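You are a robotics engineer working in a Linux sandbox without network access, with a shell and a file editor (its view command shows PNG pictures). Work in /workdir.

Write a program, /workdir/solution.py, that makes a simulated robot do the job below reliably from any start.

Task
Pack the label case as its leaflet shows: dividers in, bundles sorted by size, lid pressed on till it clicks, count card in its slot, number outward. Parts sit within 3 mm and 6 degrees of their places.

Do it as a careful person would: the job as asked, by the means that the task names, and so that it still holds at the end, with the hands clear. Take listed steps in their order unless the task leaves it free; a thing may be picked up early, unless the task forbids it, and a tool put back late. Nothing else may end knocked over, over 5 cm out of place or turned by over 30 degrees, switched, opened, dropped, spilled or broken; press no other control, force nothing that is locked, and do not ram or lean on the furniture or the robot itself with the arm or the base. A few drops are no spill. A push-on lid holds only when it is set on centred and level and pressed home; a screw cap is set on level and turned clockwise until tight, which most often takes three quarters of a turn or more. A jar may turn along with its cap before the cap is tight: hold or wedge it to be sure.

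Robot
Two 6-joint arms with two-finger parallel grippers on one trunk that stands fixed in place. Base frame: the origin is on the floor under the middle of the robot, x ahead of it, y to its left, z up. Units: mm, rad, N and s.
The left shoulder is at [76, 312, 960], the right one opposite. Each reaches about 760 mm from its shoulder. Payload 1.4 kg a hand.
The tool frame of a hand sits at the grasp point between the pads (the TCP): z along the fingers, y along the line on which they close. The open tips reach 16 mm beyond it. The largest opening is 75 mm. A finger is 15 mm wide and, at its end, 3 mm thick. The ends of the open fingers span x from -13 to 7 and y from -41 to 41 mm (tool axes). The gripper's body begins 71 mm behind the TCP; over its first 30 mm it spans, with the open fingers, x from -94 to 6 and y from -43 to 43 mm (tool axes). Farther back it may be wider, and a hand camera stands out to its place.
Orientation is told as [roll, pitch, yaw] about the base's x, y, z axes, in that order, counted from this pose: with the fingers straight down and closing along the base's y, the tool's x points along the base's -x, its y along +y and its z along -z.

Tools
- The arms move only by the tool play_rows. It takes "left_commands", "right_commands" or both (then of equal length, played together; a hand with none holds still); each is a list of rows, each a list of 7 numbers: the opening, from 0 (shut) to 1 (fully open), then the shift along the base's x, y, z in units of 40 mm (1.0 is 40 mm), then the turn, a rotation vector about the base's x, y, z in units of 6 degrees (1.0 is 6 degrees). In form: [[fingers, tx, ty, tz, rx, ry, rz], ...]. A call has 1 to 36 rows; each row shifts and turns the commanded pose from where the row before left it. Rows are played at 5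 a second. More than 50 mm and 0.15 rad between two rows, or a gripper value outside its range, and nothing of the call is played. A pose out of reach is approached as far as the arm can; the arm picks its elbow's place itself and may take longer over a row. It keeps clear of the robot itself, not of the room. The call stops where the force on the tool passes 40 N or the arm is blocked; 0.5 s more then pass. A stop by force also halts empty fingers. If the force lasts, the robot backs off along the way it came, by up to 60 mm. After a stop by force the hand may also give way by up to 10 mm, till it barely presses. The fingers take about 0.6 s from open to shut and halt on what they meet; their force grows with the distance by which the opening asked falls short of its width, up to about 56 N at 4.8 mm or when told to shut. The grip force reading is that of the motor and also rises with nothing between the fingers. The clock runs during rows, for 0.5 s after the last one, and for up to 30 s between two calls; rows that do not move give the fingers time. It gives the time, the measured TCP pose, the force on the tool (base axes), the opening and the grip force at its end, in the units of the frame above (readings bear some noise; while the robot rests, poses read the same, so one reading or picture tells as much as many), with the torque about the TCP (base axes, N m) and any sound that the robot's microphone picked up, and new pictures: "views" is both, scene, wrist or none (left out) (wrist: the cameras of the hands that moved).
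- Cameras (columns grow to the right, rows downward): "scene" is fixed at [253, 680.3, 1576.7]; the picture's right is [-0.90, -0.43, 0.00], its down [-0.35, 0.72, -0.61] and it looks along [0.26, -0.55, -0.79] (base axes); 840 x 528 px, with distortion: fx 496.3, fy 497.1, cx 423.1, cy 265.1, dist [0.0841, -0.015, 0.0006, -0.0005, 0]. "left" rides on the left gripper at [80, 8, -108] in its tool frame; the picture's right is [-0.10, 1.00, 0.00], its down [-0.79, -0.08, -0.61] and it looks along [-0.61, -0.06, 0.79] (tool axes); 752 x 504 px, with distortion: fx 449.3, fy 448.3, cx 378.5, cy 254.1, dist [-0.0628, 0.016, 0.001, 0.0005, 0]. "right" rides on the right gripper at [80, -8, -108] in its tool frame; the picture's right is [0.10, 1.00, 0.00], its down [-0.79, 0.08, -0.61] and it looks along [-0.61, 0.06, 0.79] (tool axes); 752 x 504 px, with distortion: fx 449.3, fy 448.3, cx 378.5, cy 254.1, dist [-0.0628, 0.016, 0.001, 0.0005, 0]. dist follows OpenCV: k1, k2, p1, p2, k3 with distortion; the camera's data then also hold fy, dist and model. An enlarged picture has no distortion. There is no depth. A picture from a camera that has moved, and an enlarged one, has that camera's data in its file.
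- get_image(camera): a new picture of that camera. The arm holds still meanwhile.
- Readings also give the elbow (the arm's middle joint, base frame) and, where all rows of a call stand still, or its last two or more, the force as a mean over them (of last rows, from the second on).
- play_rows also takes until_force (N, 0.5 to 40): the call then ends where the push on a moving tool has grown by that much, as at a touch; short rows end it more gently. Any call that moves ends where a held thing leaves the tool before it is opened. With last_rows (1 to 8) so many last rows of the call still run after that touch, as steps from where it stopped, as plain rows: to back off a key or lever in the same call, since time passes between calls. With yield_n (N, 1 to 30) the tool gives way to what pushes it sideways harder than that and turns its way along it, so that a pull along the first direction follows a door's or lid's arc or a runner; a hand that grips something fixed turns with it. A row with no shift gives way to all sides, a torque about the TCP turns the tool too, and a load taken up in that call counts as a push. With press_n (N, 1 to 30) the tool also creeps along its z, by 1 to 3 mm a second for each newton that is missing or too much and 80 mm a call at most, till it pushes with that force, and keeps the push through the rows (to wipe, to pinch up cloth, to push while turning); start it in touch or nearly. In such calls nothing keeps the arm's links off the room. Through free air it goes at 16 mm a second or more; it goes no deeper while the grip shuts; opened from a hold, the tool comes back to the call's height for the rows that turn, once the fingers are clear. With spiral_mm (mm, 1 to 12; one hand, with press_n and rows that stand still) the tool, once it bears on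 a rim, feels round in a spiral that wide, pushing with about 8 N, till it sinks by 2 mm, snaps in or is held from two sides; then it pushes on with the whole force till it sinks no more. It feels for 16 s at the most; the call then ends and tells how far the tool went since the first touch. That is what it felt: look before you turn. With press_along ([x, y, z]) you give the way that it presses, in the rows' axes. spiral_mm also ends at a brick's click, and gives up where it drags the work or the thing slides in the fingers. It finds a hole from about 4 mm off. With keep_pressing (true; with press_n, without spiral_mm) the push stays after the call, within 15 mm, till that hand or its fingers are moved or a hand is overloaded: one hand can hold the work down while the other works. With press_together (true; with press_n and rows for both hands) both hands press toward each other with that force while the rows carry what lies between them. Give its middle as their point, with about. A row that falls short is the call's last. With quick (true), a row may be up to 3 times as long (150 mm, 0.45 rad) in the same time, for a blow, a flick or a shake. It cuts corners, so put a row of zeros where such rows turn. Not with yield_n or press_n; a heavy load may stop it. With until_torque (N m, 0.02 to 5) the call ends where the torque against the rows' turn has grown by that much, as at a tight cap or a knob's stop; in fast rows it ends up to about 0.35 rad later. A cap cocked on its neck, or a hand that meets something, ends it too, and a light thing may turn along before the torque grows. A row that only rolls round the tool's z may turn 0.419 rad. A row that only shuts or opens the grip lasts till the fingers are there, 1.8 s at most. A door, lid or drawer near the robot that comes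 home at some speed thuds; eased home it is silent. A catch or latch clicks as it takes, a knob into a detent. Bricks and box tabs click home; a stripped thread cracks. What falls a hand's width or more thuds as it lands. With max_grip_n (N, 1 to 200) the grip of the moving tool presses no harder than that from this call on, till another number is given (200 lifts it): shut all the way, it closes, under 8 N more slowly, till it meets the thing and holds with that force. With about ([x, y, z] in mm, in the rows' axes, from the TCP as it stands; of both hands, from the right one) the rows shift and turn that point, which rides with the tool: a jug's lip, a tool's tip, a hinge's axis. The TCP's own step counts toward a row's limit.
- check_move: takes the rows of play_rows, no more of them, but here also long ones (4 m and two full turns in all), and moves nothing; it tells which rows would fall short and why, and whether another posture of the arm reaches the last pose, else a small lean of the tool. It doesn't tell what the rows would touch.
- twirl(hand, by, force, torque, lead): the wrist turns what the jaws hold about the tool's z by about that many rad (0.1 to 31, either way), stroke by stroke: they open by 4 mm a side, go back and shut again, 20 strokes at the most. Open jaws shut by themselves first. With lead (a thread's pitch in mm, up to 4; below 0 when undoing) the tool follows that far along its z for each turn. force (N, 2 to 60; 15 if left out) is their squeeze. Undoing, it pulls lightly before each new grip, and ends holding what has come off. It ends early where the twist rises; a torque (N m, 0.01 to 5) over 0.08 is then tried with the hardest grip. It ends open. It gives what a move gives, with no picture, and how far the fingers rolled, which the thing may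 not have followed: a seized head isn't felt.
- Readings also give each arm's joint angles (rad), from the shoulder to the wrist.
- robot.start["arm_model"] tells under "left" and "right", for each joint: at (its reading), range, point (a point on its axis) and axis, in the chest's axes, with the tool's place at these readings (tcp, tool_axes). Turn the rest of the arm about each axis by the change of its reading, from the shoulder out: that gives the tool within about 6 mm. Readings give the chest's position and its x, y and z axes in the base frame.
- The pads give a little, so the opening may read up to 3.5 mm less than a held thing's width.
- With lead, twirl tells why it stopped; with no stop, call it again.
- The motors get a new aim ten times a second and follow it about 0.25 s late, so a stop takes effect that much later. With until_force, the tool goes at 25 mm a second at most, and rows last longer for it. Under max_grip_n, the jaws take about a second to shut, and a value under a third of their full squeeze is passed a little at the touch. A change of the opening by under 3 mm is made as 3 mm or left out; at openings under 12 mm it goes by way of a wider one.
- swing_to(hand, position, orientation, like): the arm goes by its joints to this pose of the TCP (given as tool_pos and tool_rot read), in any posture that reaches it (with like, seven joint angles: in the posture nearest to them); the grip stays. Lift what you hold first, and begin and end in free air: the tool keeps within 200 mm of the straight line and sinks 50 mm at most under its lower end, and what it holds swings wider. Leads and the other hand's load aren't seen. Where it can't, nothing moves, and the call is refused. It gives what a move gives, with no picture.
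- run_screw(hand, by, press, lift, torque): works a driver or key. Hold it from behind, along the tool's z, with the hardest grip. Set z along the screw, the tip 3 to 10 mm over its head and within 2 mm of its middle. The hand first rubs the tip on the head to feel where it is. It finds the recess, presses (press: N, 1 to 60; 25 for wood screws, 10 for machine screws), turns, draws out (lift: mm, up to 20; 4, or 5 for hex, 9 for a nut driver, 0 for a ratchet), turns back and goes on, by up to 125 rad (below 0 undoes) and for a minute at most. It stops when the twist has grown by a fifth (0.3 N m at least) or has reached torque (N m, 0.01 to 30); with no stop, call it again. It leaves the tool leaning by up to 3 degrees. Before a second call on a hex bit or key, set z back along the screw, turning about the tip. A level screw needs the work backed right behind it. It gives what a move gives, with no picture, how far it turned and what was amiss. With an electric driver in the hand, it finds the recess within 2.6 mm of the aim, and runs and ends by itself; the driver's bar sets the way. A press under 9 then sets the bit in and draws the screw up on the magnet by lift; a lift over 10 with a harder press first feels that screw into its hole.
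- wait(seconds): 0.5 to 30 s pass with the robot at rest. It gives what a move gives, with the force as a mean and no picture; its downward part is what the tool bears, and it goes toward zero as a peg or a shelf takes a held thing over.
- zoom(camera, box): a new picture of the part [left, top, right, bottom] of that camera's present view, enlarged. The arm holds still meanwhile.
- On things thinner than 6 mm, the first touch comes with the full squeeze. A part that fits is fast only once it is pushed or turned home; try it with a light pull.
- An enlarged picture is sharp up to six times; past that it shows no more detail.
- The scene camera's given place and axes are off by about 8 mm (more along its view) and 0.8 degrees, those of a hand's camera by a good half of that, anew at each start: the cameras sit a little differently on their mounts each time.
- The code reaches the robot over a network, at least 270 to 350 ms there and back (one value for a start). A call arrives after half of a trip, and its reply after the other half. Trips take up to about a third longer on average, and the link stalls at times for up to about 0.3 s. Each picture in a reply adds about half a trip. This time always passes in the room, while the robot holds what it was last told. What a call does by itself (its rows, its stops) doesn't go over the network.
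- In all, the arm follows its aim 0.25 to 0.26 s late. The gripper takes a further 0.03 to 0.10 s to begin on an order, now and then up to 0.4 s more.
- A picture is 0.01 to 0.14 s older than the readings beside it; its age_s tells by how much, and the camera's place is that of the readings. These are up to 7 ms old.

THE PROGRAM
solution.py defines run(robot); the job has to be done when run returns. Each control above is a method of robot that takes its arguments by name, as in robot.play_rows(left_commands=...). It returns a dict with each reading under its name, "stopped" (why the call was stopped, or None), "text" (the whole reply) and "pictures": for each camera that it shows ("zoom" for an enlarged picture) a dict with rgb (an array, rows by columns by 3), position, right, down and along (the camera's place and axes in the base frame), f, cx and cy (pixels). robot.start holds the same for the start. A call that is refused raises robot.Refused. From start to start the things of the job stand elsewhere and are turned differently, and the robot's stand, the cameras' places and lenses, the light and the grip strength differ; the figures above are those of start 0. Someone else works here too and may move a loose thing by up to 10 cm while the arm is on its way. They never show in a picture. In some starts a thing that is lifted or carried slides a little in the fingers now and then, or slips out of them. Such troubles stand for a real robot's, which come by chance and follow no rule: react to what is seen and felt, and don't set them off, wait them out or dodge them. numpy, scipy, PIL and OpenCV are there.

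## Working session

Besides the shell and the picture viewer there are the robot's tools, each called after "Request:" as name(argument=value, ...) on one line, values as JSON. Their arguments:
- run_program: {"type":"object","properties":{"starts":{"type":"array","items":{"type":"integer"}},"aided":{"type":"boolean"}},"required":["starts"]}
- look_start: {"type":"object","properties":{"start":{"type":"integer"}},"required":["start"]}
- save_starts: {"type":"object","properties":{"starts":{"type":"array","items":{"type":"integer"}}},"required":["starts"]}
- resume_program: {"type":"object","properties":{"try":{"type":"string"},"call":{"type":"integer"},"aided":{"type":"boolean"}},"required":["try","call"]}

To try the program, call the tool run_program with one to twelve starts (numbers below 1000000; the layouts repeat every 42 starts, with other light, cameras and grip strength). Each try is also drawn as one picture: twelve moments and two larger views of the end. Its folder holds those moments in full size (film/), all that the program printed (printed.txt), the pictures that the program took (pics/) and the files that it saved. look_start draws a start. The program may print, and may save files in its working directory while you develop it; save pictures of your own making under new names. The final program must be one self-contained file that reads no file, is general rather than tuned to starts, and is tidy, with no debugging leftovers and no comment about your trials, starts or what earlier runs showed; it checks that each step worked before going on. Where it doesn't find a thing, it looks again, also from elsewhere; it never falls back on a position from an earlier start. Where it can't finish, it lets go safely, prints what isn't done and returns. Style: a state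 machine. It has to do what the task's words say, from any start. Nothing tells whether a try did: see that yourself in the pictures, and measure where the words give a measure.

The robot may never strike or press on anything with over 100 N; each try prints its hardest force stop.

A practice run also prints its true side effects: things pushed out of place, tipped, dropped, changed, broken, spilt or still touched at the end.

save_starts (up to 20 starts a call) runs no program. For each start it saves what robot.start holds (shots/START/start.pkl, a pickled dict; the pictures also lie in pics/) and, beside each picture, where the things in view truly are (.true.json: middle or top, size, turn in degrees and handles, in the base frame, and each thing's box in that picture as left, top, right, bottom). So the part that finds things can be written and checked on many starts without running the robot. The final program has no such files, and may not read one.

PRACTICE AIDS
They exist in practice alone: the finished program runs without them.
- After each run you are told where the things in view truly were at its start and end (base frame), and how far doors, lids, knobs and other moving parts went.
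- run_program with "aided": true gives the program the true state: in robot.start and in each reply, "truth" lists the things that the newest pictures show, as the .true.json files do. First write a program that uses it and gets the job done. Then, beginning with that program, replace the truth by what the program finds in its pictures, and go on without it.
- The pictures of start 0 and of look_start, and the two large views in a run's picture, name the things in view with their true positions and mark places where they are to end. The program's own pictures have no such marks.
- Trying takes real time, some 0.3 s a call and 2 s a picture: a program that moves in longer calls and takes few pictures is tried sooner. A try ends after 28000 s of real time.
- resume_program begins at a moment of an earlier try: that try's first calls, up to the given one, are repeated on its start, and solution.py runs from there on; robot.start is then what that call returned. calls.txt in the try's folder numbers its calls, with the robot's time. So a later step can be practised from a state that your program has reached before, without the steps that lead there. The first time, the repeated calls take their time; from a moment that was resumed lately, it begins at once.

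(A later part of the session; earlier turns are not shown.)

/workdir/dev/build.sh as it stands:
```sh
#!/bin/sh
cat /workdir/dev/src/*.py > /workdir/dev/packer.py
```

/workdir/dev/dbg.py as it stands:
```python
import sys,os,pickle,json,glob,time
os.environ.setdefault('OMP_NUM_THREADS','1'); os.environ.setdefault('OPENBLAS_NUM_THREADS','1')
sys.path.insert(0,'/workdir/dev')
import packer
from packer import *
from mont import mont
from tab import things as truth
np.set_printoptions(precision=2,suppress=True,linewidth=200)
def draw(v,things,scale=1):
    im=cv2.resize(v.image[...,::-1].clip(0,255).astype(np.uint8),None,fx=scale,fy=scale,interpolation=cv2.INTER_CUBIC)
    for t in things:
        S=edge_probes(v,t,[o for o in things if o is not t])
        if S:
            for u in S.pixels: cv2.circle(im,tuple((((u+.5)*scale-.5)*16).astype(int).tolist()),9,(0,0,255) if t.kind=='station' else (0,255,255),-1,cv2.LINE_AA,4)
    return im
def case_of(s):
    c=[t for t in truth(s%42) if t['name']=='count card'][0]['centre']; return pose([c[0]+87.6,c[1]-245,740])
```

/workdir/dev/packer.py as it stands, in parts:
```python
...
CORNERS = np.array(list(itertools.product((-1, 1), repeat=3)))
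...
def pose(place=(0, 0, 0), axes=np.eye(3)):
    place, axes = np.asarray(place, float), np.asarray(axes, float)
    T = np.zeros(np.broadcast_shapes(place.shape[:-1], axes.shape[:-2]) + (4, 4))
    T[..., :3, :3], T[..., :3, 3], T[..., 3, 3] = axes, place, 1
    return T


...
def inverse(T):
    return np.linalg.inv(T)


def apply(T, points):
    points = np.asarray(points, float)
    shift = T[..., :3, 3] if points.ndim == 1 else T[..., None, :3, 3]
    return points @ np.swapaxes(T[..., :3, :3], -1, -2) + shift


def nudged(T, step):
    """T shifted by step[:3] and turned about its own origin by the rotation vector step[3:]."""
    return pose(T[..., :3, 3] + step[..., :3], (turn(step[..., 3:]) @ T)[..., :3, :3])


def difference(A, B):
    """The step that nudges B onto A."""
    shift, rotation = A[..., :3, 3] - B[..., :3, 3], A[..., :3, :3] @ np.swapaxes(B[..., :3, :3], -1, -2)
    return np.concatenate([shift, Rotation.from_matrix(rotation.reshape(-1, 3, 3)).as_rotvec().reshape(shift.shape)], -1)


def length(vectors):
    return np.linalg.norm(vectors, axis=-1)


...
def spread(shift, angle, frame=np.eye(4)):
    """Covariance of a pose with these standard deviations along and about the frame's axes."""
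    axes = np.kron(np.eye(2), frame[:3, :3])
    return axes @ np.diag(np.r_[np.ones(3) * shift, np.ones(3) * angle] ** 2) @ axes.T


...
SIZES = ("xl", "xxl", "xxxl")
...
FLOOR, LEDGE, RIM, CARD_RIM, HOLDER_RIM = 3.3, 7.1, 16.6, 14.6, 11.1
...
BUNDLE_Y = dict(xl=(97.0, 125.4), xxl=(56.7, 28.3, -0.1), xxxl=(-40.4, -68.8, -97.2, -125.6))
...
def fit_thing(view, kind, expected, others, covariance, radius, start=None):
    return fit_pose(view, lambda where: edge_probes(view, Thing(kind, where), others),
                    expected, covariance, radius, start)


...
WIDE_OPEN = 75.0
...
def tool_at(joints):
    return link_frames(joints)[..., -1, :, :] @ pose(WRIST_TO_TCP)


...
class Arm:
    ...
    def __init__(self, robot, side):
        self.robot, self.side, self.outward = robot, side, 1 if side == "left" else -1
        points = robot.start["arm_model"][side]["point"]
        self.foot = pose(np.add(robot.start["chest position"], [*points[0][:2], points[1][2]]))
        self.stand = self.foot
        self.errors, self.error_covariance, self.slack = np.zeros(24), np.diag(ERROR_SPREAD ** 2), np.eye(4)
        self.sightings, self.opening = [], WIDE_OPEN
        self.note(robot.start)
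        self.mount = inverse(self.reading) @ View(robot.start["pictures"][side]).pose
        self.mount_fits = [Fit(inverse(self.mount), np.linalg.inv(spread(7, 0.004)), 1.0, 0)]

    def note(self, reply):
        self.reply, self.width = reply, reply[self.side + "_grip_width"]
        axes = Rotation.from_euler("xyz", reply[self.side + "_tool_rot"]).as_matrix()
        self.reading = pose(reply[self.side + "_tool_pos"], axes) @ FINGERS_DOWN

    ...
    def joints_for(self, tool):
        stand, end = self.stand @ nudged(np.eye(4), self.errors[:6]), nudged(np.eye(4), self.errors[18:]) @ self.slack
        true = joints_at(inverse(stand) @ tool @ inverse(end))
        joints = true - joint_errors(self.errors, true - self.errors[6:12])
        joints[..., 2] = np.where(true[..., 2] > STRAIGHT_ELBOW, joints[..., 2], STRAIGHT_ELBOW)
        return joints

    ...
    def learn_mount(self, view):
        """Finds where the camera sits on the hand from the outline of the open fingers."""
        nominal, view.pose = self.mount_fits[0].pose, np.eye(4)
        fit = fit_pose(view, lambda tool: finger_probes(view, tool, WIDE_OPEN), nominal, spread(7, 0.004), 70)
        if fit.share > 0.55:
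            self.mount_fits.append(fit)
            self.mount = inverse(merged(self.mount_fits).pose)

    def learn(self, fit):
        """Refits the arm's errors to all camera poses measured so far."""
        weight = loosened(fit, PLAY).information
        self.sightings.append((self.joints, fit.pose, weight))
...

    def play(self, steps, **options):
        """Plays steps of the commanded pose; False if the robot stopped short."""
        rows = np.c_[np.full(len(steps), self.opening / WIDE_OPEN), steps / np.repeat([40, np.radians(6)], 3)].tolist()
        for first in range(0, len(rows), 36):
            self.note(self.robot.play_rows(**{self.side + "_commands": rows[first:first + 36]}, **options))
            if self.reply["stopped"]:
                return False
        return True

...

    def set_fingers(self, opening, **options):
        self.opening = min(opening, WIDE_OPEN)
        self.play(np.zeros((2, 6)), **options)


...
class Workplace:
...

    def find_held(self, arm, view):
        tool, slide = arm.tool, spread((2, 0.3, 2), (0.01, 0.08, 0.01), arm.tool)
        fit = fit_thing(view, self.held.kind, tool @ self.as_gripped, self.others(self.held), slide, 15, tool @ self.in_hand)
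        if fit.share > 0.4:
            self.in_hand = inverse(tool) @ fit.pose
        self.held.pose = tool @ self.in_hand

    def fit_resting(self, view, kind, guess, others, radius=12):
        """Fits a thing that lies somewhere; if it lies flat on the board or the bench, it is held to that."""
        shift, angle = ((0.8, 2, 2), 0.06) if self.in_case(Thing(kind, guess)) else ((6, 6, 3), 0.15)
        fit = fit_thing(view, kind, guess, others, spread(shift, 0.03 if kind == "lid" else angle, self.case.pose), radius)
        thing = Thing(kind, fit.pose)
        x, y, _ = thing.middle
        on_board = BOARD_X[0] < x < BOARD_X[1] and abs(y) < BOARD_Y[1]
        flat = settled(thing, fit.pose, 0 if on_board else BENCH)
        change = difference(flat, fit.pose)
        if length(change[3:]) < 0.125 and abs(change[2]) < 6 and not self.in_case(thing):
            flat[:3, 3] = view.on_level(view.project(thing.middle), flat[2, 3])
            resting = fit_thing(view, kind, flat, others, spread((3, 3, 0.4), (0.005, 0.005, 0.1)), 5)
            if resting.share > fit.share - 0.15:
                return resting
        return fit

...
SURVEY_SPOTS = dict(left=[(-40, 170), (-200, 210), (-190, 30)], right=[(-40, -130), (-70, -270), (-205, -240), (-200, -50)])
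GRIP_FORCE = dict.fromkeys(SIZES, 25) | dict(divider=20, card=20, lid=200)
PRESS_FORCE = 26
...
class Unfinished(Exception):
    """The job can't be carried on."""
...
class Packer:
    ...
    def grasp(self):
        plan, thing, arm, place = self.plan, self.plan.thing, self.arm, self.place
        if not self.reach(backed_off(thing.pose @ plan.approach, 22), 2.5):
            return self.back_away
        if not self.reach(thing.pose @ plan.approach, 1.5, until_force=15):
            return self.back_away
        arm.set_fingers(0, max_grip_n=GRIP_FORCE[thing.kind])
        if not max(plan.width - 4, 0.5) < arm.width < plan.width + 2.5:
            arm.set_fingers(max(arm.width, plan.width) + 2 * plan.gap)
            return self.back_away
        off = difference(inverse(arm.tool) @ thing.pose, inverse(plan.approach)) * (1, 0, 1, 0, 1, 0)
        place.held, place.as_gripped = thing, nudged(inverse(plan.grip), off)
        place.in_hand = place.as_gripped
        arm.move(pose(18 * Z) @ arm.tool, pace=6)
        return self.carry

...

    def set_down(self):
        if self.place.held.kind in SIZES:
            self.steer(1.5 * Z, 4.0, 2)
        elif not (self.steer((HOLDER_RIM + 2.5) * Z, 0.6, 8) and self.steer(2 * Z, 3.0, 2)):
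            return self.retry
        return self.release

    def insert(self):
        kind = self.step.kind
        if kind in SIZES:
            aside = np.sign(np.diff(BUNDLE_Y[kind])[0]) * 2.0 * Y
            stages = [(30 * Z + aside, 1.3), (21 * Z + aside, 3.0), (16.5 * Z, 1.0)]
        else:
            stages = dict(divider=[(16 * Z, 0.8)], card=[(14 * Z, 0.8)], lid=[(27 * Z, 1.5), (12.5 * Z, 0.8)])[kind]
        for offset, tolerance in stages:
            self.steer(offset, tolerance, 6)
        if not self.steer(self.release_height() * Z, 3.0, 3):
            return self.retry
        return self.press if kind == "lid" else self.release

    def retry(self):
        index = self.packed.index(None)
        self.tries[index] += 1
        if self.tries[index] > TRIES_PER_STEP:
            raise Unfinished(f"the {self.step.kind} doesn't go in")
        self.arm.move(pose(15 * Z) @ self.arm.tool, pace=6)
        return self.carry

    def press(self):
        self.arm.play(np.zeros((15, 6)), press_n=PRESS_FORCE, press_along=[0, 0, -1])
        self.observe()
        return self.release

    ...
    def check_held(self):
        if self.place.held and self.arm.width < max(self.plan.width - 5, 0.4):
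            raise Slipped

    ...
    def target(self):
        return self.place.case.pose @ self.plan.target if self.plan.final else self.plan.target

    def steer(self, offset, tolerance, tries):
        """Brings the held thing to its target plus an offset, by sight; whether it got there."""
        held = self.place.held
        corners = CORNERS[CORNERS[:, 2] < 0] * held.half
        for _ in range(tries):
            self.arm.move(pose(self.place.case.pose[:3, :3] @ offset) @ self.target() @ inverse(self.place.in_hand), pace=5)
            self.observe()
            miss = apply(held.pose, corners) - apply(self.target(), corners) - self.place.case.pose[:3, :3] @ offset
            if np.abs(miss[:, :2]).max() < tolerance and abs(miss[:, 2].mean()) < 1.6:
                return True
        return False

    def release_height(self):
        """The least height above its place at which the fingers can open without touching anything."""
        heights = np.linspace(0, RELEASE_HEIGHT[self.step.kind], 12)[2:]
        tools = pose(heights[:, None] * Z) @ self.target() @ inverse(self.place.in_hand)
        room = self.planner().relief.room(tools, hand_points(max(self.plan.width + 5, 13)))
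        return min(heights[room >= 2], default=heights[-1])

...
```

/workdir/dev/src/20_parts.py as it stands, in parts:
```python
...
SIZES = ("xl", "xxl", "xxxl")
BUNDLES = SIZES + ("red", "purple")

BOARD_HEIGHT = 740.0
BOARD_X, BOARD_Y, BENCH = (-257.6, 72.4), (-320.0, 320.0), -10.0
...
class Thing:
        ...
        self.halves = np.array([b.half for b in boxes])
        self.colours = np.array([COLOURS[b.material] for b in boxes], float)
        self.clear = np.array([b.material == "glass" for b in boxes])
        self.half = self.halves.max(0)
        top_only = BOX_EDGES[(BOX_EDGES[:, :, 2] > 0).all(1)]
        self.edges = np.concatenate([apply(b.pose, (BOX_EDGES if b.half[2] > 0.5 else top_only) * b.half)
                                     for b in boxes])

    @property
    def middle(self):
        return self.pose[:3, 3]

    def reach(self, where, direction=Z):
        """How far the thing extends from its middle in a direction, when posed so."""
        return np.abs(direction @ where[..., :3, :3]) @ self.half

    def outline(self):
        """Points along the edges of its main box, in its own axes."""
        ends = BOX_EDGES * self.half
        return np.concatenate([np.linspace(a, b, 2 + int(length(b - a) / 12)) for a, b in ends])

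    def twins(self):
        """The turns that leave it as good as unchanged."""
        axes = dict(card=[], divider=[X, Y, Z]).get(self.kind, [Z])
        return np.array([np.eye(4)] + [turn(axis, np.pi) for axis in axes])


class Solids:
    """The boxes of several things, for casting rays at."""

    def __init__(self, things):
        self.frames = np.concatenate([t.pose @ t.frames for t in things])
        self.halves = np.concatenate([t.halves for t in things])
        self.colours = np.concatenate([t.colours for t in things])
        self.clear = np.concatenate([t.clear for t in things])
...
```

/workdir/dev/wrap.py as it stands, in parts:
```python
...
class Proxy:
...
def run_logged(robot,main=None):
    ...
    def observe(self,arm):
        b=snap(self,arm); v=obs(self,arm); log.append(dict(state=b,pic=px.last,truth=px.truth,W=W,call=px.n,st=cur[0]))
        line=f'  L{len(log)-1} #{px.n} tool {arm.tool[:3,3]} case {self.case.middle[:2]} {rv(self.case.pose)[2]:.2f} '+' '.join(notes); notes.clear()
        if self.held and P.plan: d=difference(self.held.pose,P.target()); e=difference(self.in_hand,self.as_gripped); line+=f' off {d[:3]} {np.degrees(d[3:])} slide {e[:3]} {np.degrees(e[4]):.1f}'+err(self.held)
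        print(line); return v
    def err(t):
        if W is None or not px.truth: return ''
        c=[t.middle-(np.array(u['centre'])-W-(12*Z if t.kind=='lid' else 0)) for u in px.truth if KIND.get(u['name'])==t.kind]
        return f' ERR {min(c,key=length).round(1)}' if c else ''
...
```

View /workdir/pics/m1.png

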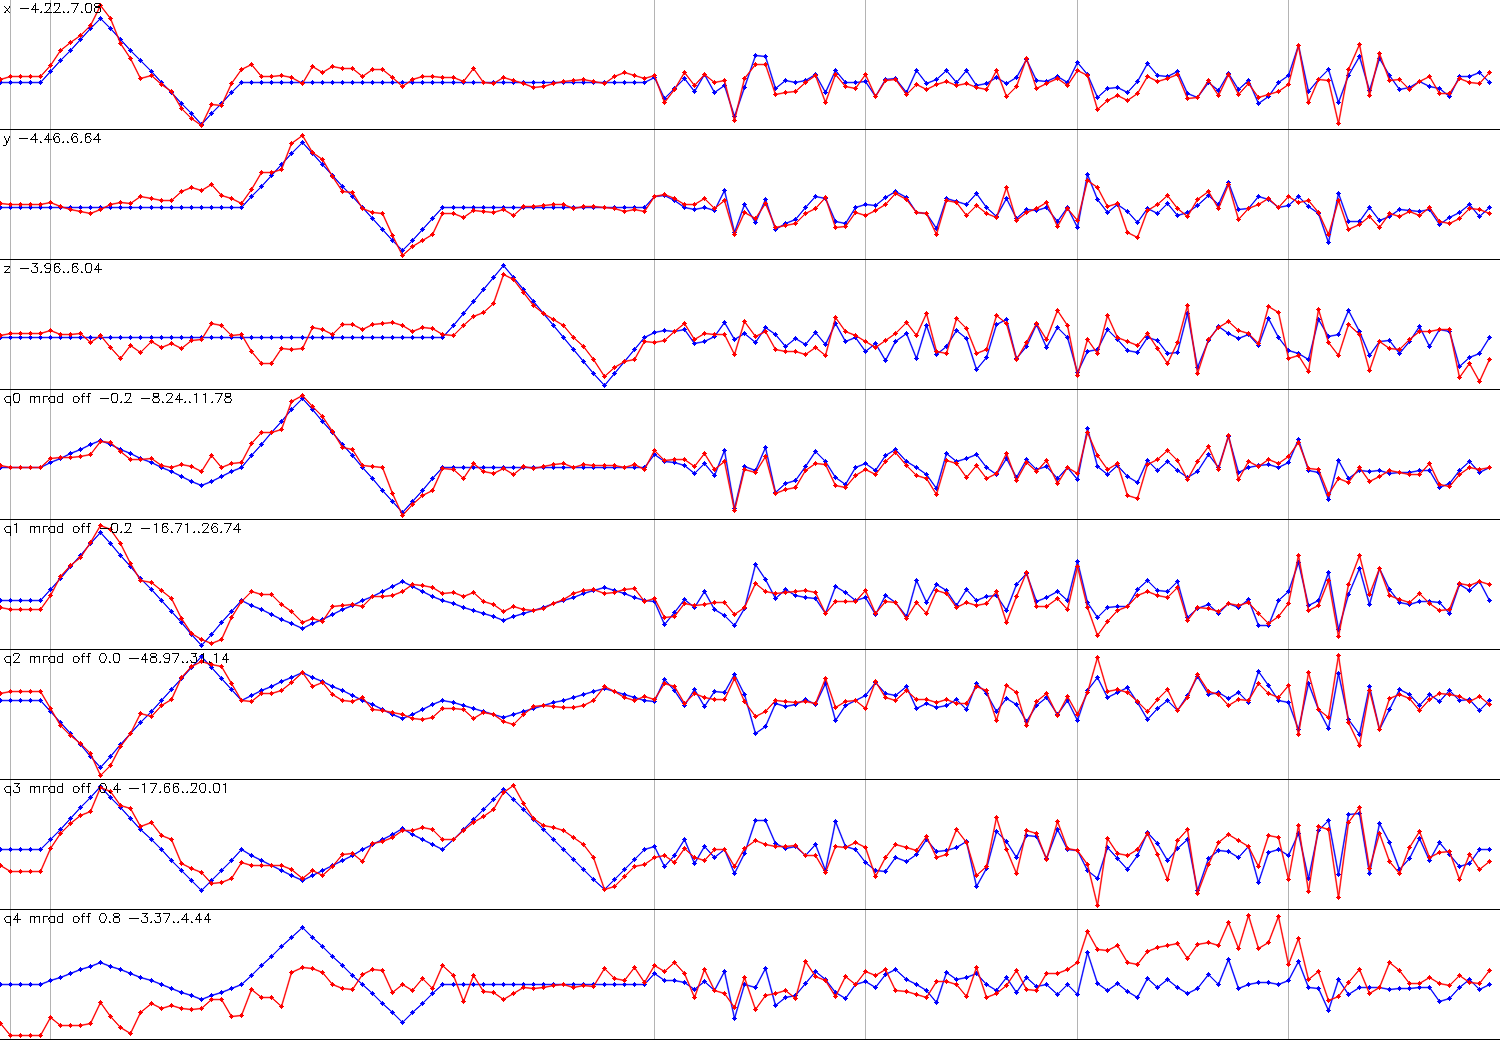

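```bash
cd /workdir && cat > dev/ed.py <<'E'
def sub(f,*pairs):
    import glob
    p=glob.glob(f'/workdir/dev/src/{f}*')[0] if '.' not in f else f'/workdir/dev/{f}'; s=open(p).read()
    for a,b in zip(pairs[::2],pairs[1::2]):
        if isinstance(a,tuple):
            assert s.count(a[0])==1,(a[0],s.count(a[0])); i=s.index(a[0]); j=s.index(a[1],i+1) if a[1] else len(s); s=s[:i]+b+s[j:]
        else:
            assert s.count(a)==1,(a,s.count(a)); s=s.replace(a,b)
    open(p,'w').write(s)
E
cd dev && python3 - <<'E'
from ed import sub
sub('40',
'''        self.note(robot.start)
''','''        self.note(robot.start)
        self.command = self.reading
''',
('    def play(self','    def set_fingers'),
'''    @property
    def lag(self):
        return difference(self.reading, self.command)

    def play(self, steps, **options):
        """Plays steps of the commanded pose; False if the robot stopped short."""
        rows = np.c_[np.full(len(steps), self.opening / WIDE_OPEN), steps / np.repeat([40, np.radians(6)], 3)].tolist()
        for first in range(0, len(rows), 36):
            self.note(self.robot.play_rows(**{self.side + "_commands": rows[first:first + 36]}, **options))
            if self.reply["stopped"]:
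                self.command = self.reading
                return False
        self.command = functools.reduce(nudged, steps, self.command)
        return True

    def move(self, *tools, pace=30.0, touching=False, **options):
        """Takes the tool through true poses, at so many mm a row; in free air, its lag is learnt as well."""
        path = np.r_[[self.command], self.foot @ tool_at(self.joints_for(np.array(tools)))]
        legs = difference(path[1:], path[:-1])
        counts = 1 + np.maximum(length(legs[:, :3]) / pace, length(legs[:, 3:]) / 0.14).astype(int)
        arrived = self.play(np.repeat(legs / counts[:, None], counts, 0), **options)
        if not touching:
            self.command = nudged(self.command, self.lag * (0.25 if length(self.lag[:3]) < 5 else 1))
        return arrived

''')
sub('50',
('    def find_held','    def fit_resting'),
'''    def find_held(self, arm, view):
        tool, others = arm.tool, self.others(self.held)
        thin = self.held.kind in PLATES
        slide = spread((0.1, 0.3, 0.1), (0.01, 0.003, 0.01), tool) if thin else spread((2, 0.3, 2), (0.01, 0.08, 0.01), tool)
        fit = fit_thing(view, self.held.kind, tool @ self.as_gripped, others, slide, 6 if thin else 15, tool @ self.in_hand)
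        if fit.share > 0.4:
            self.in_hand = inverse(tool) @ fit.pose
        self.held.pose = tool @ self.in_hand

''',
'''        if fit.share > 0.55:
            thing.pose = fit.pose
''','''        if fit.share > 0.55:
            change, lengthwise = difference(fit.pose, thing.pose), thing.pose[:3, 0]
            end_on = abs(apply(inverse(thing.pose), view.eye)[1]) < 0.3 * length(view.eye - thing.middle)
            if thing.kind in PLATES and end_on and length(change[:3]) < 4:
                change[:3] -= lengthwise * (lengthwise @ change[:3])
            thing.pose = nudged(thing.pose, change)
''')
sub('20','''BUNDLES = SIZES + ("red", "purple")
''','''BUNDLES = SIZES + ("red", "purple")
PLATES = ("divider", "card")
''')
sub('70',
'GRIP_FORCE = dict.fromkeys(SIZES, 25) | dict(divider=20, card=20, lid=200)',
'GRIP_FORCE = dict.fromkeys(SIZES, 35) | dict(divider=200, card=200, lid=200)\nPECKS = [(0, 0, 0), (-1.5, 0, 0), (1.5, 0, 0), (0, -1.2, 0), (0, 1.2, 0), (-3, 0, 0), (3, 0, 0)]',
('    def set_down','    def press'),
'''    def set_down(self):
        if self.place.held.kind in SIZES:
            self.steer(6 * Z, 4.0)
            self.lower(0 * Z)
        elif not (self.steer((HOLDER_RIM + 3) * Z, 0.5) and self.lower(2 * Z)):
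            return self.retry
        return self.release

    def insert(self):
        kind, peck = self.step.kind, PECKS[self.pecks % len(PECKS)]
        if kind in SIZES:
            aside = np.sign(np.diff(BUNDLE_Y[kind])[0]) * 2.0 * Y
            stages = [(30 * Z + aside, 1.3), (21 * Z + aside, 3.0), (17 * Z + peck, 0.9)]
        else:
            stages = dict(divider=[(17 * Z + peck, 0.8)], card=[(15 * Z + peck, 0.8)], lid=[(27 * Z, 1.5), (13 * Z + peck, 0.8)])[kind]
        for offset, tolerance in stages:
            self.steer(offset, tolerance)
        if not self.lower(self.release_height() * Z + peck):
            return self.retry
        return self.press if kind == "lid" else self.release

    def retry(self):
        self.pecks += 1
        if self.pecks > 8:
            raise Unfinished(f"the {self.step.kind} doesn't go in")
        self.arm.move(pose(15 * Z) @ self.arm.tool, pace=6)
        return self.carry

''',
'''        place.in_hand = place.as_gripped
''','''        place.in_hand, self.pecks = place.as_gripped, 0
''',
('    def steer','    def release_height'),
'''    def aim(self, offset):
        """The tool pose that has the held thing at its target plus an offset."""
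        return pose(self.place.case.pose[:3, :3] @ offset) @ self.target() @ inverse(self.place.in_hand)

    def steer(self, offset, tolerance):
        """Brings the held thing to its target plus an offset, by sight; whether it got there."""
        held = self.place.held
        corners = CORNERS[CORNERS[:, 2] < 0] * held.half
        for _ in range(5):
            self.arm.move(self.aim(offset), pace=4)
            self.observe()
            miss = apply(held.pose, corners) - apply(self.aim(offset) @ self.place.in_hand, corners)
            if np.abs(miss[:, :2]).max() < tolerance and abs(miss[:, 2].mean()) < 2.5:
                return True
        return False

    def lower(self, offset):
        """Lowers the held thing in short steps to its target plus an offset; False if it lands on something first."""
        arm, goal = self.arm, self.aim(offset)
        for _ in range(12):
            above, lag = arm.tool[2, 3] - goal[2, 3], arm.lag[2]
            if above < 0.7 or lag > 3.2:
                break
            arm.move(pose((above - lag - np.clip(above, 1, 3)) * Z) @ goal, touching=True)
            self.check_held()
        self.observe()
        return above < 1.5

''')
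sub('wrap.py',
"if W is None or not px.truth: return ''","if W is None or not px.truth: return ''",
"""f'  L{len(log)-1} #{px.n} tool {arm.tool[:3,3]} case""","""f'  L{len(log)-1} #{px.n} tool {arm.tool[:3,3]} lag {arm.lag[2]:.1f} case""")
E
cd .. && sh dev/build.sh && cat > solution.py <<'E'
import sys; sys.path.insert(0,'/workdir/dev')
from wrap import run_logged
def run(robot): run_logged(robot)
E
cp solution.py dev/stub.py
```

```text
(no output)
```

Request:
run_program(starts=[1,4,6,14], aided=true)

```text
start 1: the program ran to its end; ended at 709 s after 505 calls; force stops 0; side effects: none; picture: runs/015_start1/film.png
truly, at the start (base frame, mm): divider middle [550.0, 295.0, 753.0], turned 0.0 degrees; divider middle [495.0, 295.0, 753.0], turned 0.0 degrees; xxl label bundle middle [342.0, 333.0, 752.0], turned 125.0 degrees; xxxl label bundle middle [351.0, 268.0, 752.0], turned -110.0 degrees; xl label bundle middle [308.0, 155.0, 752.0], turned -85.0 degrees; xxxl label bundle middle [272.0, 104.0, 752.0], turned -95.0 degrees; xxxl label bundle middle [316.0, -70.0, 752.0], turned -129.0 degrees; xxl label bundle middle [308.0, -125.0, 752.0], turned -99.0 degrees; xl label bundle middle [353.0, -269.0, 752.0], turned -135.0 degrees; xxxl label bundle middle [398.0, -144.0, 752.0], turned 76.0 degrees; xxl label bundle middle [476.0, -234.0, 752.0], turned -32.0 degrees; count card middle [440.0, 295.0, 760.0], turned -90.0 degrees; case lid middle [400.0, 50.0, 764.0], turned -90.0 degrees; l label bundle middle [308.0, 15.0, 752.0], turned -94.0 degrees; green work board middle [435.0, 50.0, 740.0], turned -90.0 degrees; label case middle [513.0, 50.0, 748.0], turned -90.0 degrees
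truly, at the end (base frame, mm): divider middle [529.0, 31.0, 757.0], turned 90.0 degrees; divider middle [528.0, 128.0, 757.0], turned 90.0 degrees; xxl label bundle middle [528.0, 108.0, 756.0], turned 90.0 degrees; xxxl label bundle middle [528.0, 12.0, 756.0], turned -90.0 degrees; xl label bundle middle [529.0, 147.0, 756.0], turned -91.0 degrees; xxxl label bundle middle [527.0, -74.0, 756.0], turned 90.0 degrees; xxxl label bundle middle [528.0, -45.0, 756.0], turned 90.0 degrees; xxl label bundle middle [528.0, 80.0, 756.0], turned -90.0 degrees; xl label bundle middle [530.0, 175.0, 756.0], turned -90.0 degrees; xxxl label bundle middle [528.0, -17.0, 756.0], turned 90.0 degrees; xxl label bundle middle [527.0, 52.0, 756.0], turned 90.0 degrees; count card middle [477.0, -65.0, 764.0], turned -90.0 degrees; case lid middle [528.0, 51.0, 773.0], turned -90.0 degrees; small square tray middle [370.0, -440.0, 741.0], turned -90.0 degrees; spare label bundle middle [335.0, -328.0, 742.0], turned -84.0 degrees; thread reel middle [415.0, -330.0, 757.0], turned 90.0 degrees
The case is packed. [2, 1, 1, 1, 1, 1, 2, 1, 1, 1, 1, 1, 1]

start 4: the program ran to its end; ended at 403 s after 144 calls; force stops 0; side effects: none; picture: runs/015_start4/film.png
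truly, at the start (base frame, mm): divider middle [550.0, 295.0, 753.0], turned 0.0 degrees; divider middle [495.0, 295.0, 753.0], turned 0.0 degrees; xxl label bundle middle [325.0, 348.0, 752.0], turned 28.0 degrees; xxxl label bundle middle [376.0, 244.0, 752.0], turned -70.0 degrees; xl label bundle middle [274.0, 140.0, 752.0], turned -168.0 degrees; xxxl label bundle middle [314.0, 70.0, 752.0], turned 173.0 degrees; xxxl label bundle middle [314.0, -63.0, 752.0], turned 155.0 degrees; xxl label bundle middle [283.0, -151.0, 752.0], turned -131.0 degrees; xl label bundle middle [351.0, -194.0, 752.0], turned -178.0 degrees; xxxl label bundle middle [405.0, -185.0, 752.0], turned -85.0 degrees; xxl label bundle middle [465.0, -180.0, 752.0], turned -90.0 degrees; count card middle [440.0, 295.0, 760.0], turned -90.0 degrees; case lid middle [400.0, 50.0, 764.0], turned -90.0 degrees; l label bundle middle [308.0, 15.0, 752.0], turned -94.0 degrees; green work board middle [435.0, 50.0, 740.0], turned -90.0 degrees; spare label bundle middle [335.0, -328.0, 742.0], turned -84.0 degrees
truly, at the end (base frame, mm): divider middle [550.0, 295.0, 753.0], turned 0.0 degrees; divider middle [495.0, 295.0, 753.0], turned 0.0 degrees; xxl label bundle middle [325.0, 348.0, 752.0], turned 28.0 degrees; xxxl label bundle middle [376.0, 244.0, 752.0], turned -70.0 degrees; xl label bundle middle [274.0, 140.0, 752.0], turned -168.0 degrees; xxxl label bundle middle [314.0, 70.0, 752.0], turned 173.0 degrees; xxxl label bundle middle [314.0, -63.0, 752.0], turned 155.0 degrees; xxl label bundle middle [283.0, -151.0, 752.0], turned -131.0 degrees; xl label bundle middle [351.0, -194.0, 752.0], turned -178.0 degrees; xxxl label bundle middle [405.0, -185.0, 752.0], turned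 -85.0 degrees; xxl label bundle middle [465.0, -180.0, 752.0], turned -90.0 degrees; count card middle [440.0, 295.0, 760.0], turned -90.0 degrees; case lid middle [400.0, 50.0, 764.0], turned -90.0 degrees; small square tray middle [370.0, -440.0, 741.0], turned -90.0 degrees; spare label bundle middle [335.0, -328.0, 742.0], turned -84.0 degrees; thread reel middle [415.0, -330.0, 757.0], turned 90.0 degrees
Not done: divider, divider, xl, xl, xxl, xxl, xxl, xxxl, xxxl, xxxl, xxxl, lid, card [9, 0, 0, 0, 0, 0, 0, 0, 0, 0, 0, 0, 0]

start 6: the program ran to its end; ended at 228 s after 97 calls; force stops 0; side effects: none; picture: runs/015_start6/film.png
truly, at the start (base frame, mm): divider middle [600.0, 295.0, 753.0], turned 0.0 degrees; divider middle [545.0, 295.0, 753.0], turned 0.0 degrees; xxl label bundle middle [434.0, 363.0, 752.0], turned -148.0 degrees; xxxl label bundle middle [352.0, 225.0, 752.0], turned -83.0 degrees; xl label bundle middle [304.0, 168.0, 748.0], turned 30.0 degrees; xxxl label bundle middle [375.0, 90.0, 752.0], turned -129.0 degrees; xxxl label bundle middle [332.0, -47.0, 752.0], turned 57.0 degrees; xxl label bundle middle [419.0, -139.0, 752.0], turned -95.0 degrees; xl label bundle middle [321.0, -194.0, 752.0], turned 145.0 degrees; xxxl label bundle middle [487.0, -192.0, 752.0], turned 174.0 degrees; xxl label bundle middle [556.0, -206.0, 752.0], turned -144.0 degrees; count card middle [490.0, 295.0, 760.0], turned -90.0 degrees; case lid middle [450.0, 50.0, 764.0], turned -90.0 degrees; l label bundle middle [358.0, 15.0, 752.0], turned -94.0 degrees; green work board middle [485.0, 50.0, 740.0], turned -90.0 degrees; spare label bundle middle [385.0, -328.0, 742.0], turned -84.0 degrees
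truly, at the end (base frame, mm): divider middle [600.0, 295.0, 753.0], turned 0.0 degrees; divider middle [578.0, 127.0, 757.0], turned 90.0 degrees; xxl label bundle middle [434.0, 363.0, 752.0], turned -148.0 degrees; xxxl label bundle middle [352.0, 225.0, 752.0], turned -83.0 degrees; xl label bundle middle [306.0, 170.0, 748.0], turned 29.0 degrees; xxxl label bundle middle [375.0, 90.0, 752.0], turned -129.0 degrees; xxxl label bundle middle [332.0, -47.0, 752.0], turned 57.0 degrees; xxl label bundle middle [419.0, -139.0, 752.0], turned -95.0 degrees; xl label bundle middle [321.0, -194.0, 752.0], turned 145.0 degrees; xxxl label bundle middle [487.0, -192.0, 752.0], turned 174.0 degrees; xxl label bundle middle [556.0, -206.0, 752.0], turned -144.0 degrees; count card middle [490.0, 295.0, 760.0], turned -90.0 degrees; case lid middle [450.0, 50.0, 764.0], turned -90.0 degrees; small square tray middle [420.0, -440.0, 741.0], turned -90.0 degrees; spare label bundle middle [385.0, -328.0, 742.0], turned -84.0 degrees; thread reel middle [465.0, -330.0, 757.0], turned 90.0 degrees
Not done: divider, xl, xl, xxl, xxl, xxl, xxxl, xxxl, xxxl, xxxl, lid, card [1, 9, 0, 0, 0, 0, 0, 0, 0, 0, 0, 0, 0]

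start 14: the program ran to its end; ended at 159 s after 65 calls; force stops 0; side effects: none; picture: runs/015_start14/film.png
truly, at the start (base frame, mm): divider middle [500.0, 295.0, 753.0], turned 0.0 degrees; divider middle [445.0, 295.0, 753.0], turned 0.0 degrees; xxl label bundle middle [327.0, 353.0, 752.0], turned 122.0 degrees; xxxl label bundle middle [312.0, 237.0, 752.0], turned -169.0 degrees; xl label bundle middle [258.0, 155.0, 752.0], turned -85.0 degrees; xxxl label bundle middle [252.0, 85.0, 752.0], turned -95.0 degrees; xxxl label bundle middle [252.0, -55.0, 752.0], turned -83.0 degrees; xxl label bundle middle [307.0, -134.0, 752.0], turned -59.0 degrees; xl label bundle middle [329.0, -256.0, 752.0], turned -6.0 degrees; xxxl label bundle middle [384.0, -159.0, 752.0], turned -166.0 degrees; xxl label bundle middle [417.0, -228.0, 752.0], turned 126.0 degrees; count card middle [390.0, 295.0, 760.0], turned -90.0 degrees; case lid middle [350.0, 50.0, 764.0], turned -90.0 degrees; l label bundle middle [258.0, 15.0, 752.0], turned -94.0 degrees; green work board middle [385.0, 50.0, 740.0], turned -90.0 degrees; label case middle [463.0, 50.0, 748.0], turned -90.0 degrees
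truly, at the end (base frame, mm): divider middle [500.0, 295.0, 753.0], turned 0.0 degrees; divider middle [476.0, 127.0, 757.0], turned -90.0 degrees; xxl label bundle middle [327.0, 353.0, 752.0], turned 122.0 degrees; xxxl label bundle middle [312.0, 237.0, 752.0], turned -169.0 degrees; xl label bundle middle [258.0, 155.0, 752.0], turned -85.0 degrees; xxxl label bundle middle [252.0, 85.0, 752.0], turned -95.0 degrees; xxxl label bundle middle [252.0, -55.0, 752.0], turned -83.0 degrees; xxl label bundle middle [307.0, -134.0, 752.0], turned -59.0 degrees; xl label bundle middle [329.0, -256.0, 752.0], turned -6.0 degrees; xxxl label bundle middle [384.0, -159.0, 752.0], turned -166.0 degrees; xxl label bundle middle [417.0, -228.0, 752.0], turned 126.0 degrees; count card middle [390.0, 295.0, 760.0], turned -90.0 degrees; case lid middle [350.0, 50.0, 764.0], turned -90.0 degrees; small square tray middle [320.0, -440.0, 741.0], turned -90.0 degrees; thread reel middle [365.0, -330.0, 757.0], turned 90.0 degrees; spare label bundle middle [285.0, -328.0, 742.0], turned -84.0 degrees
Not done: divider, xl, xl, xxl, xxl, xxl, xxxl, xxxl, xxxl, xxxl, lid, card [1, 9, 0, 0, 0, 0, 0, 0, 0, 0, 0, 0, 0]
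```

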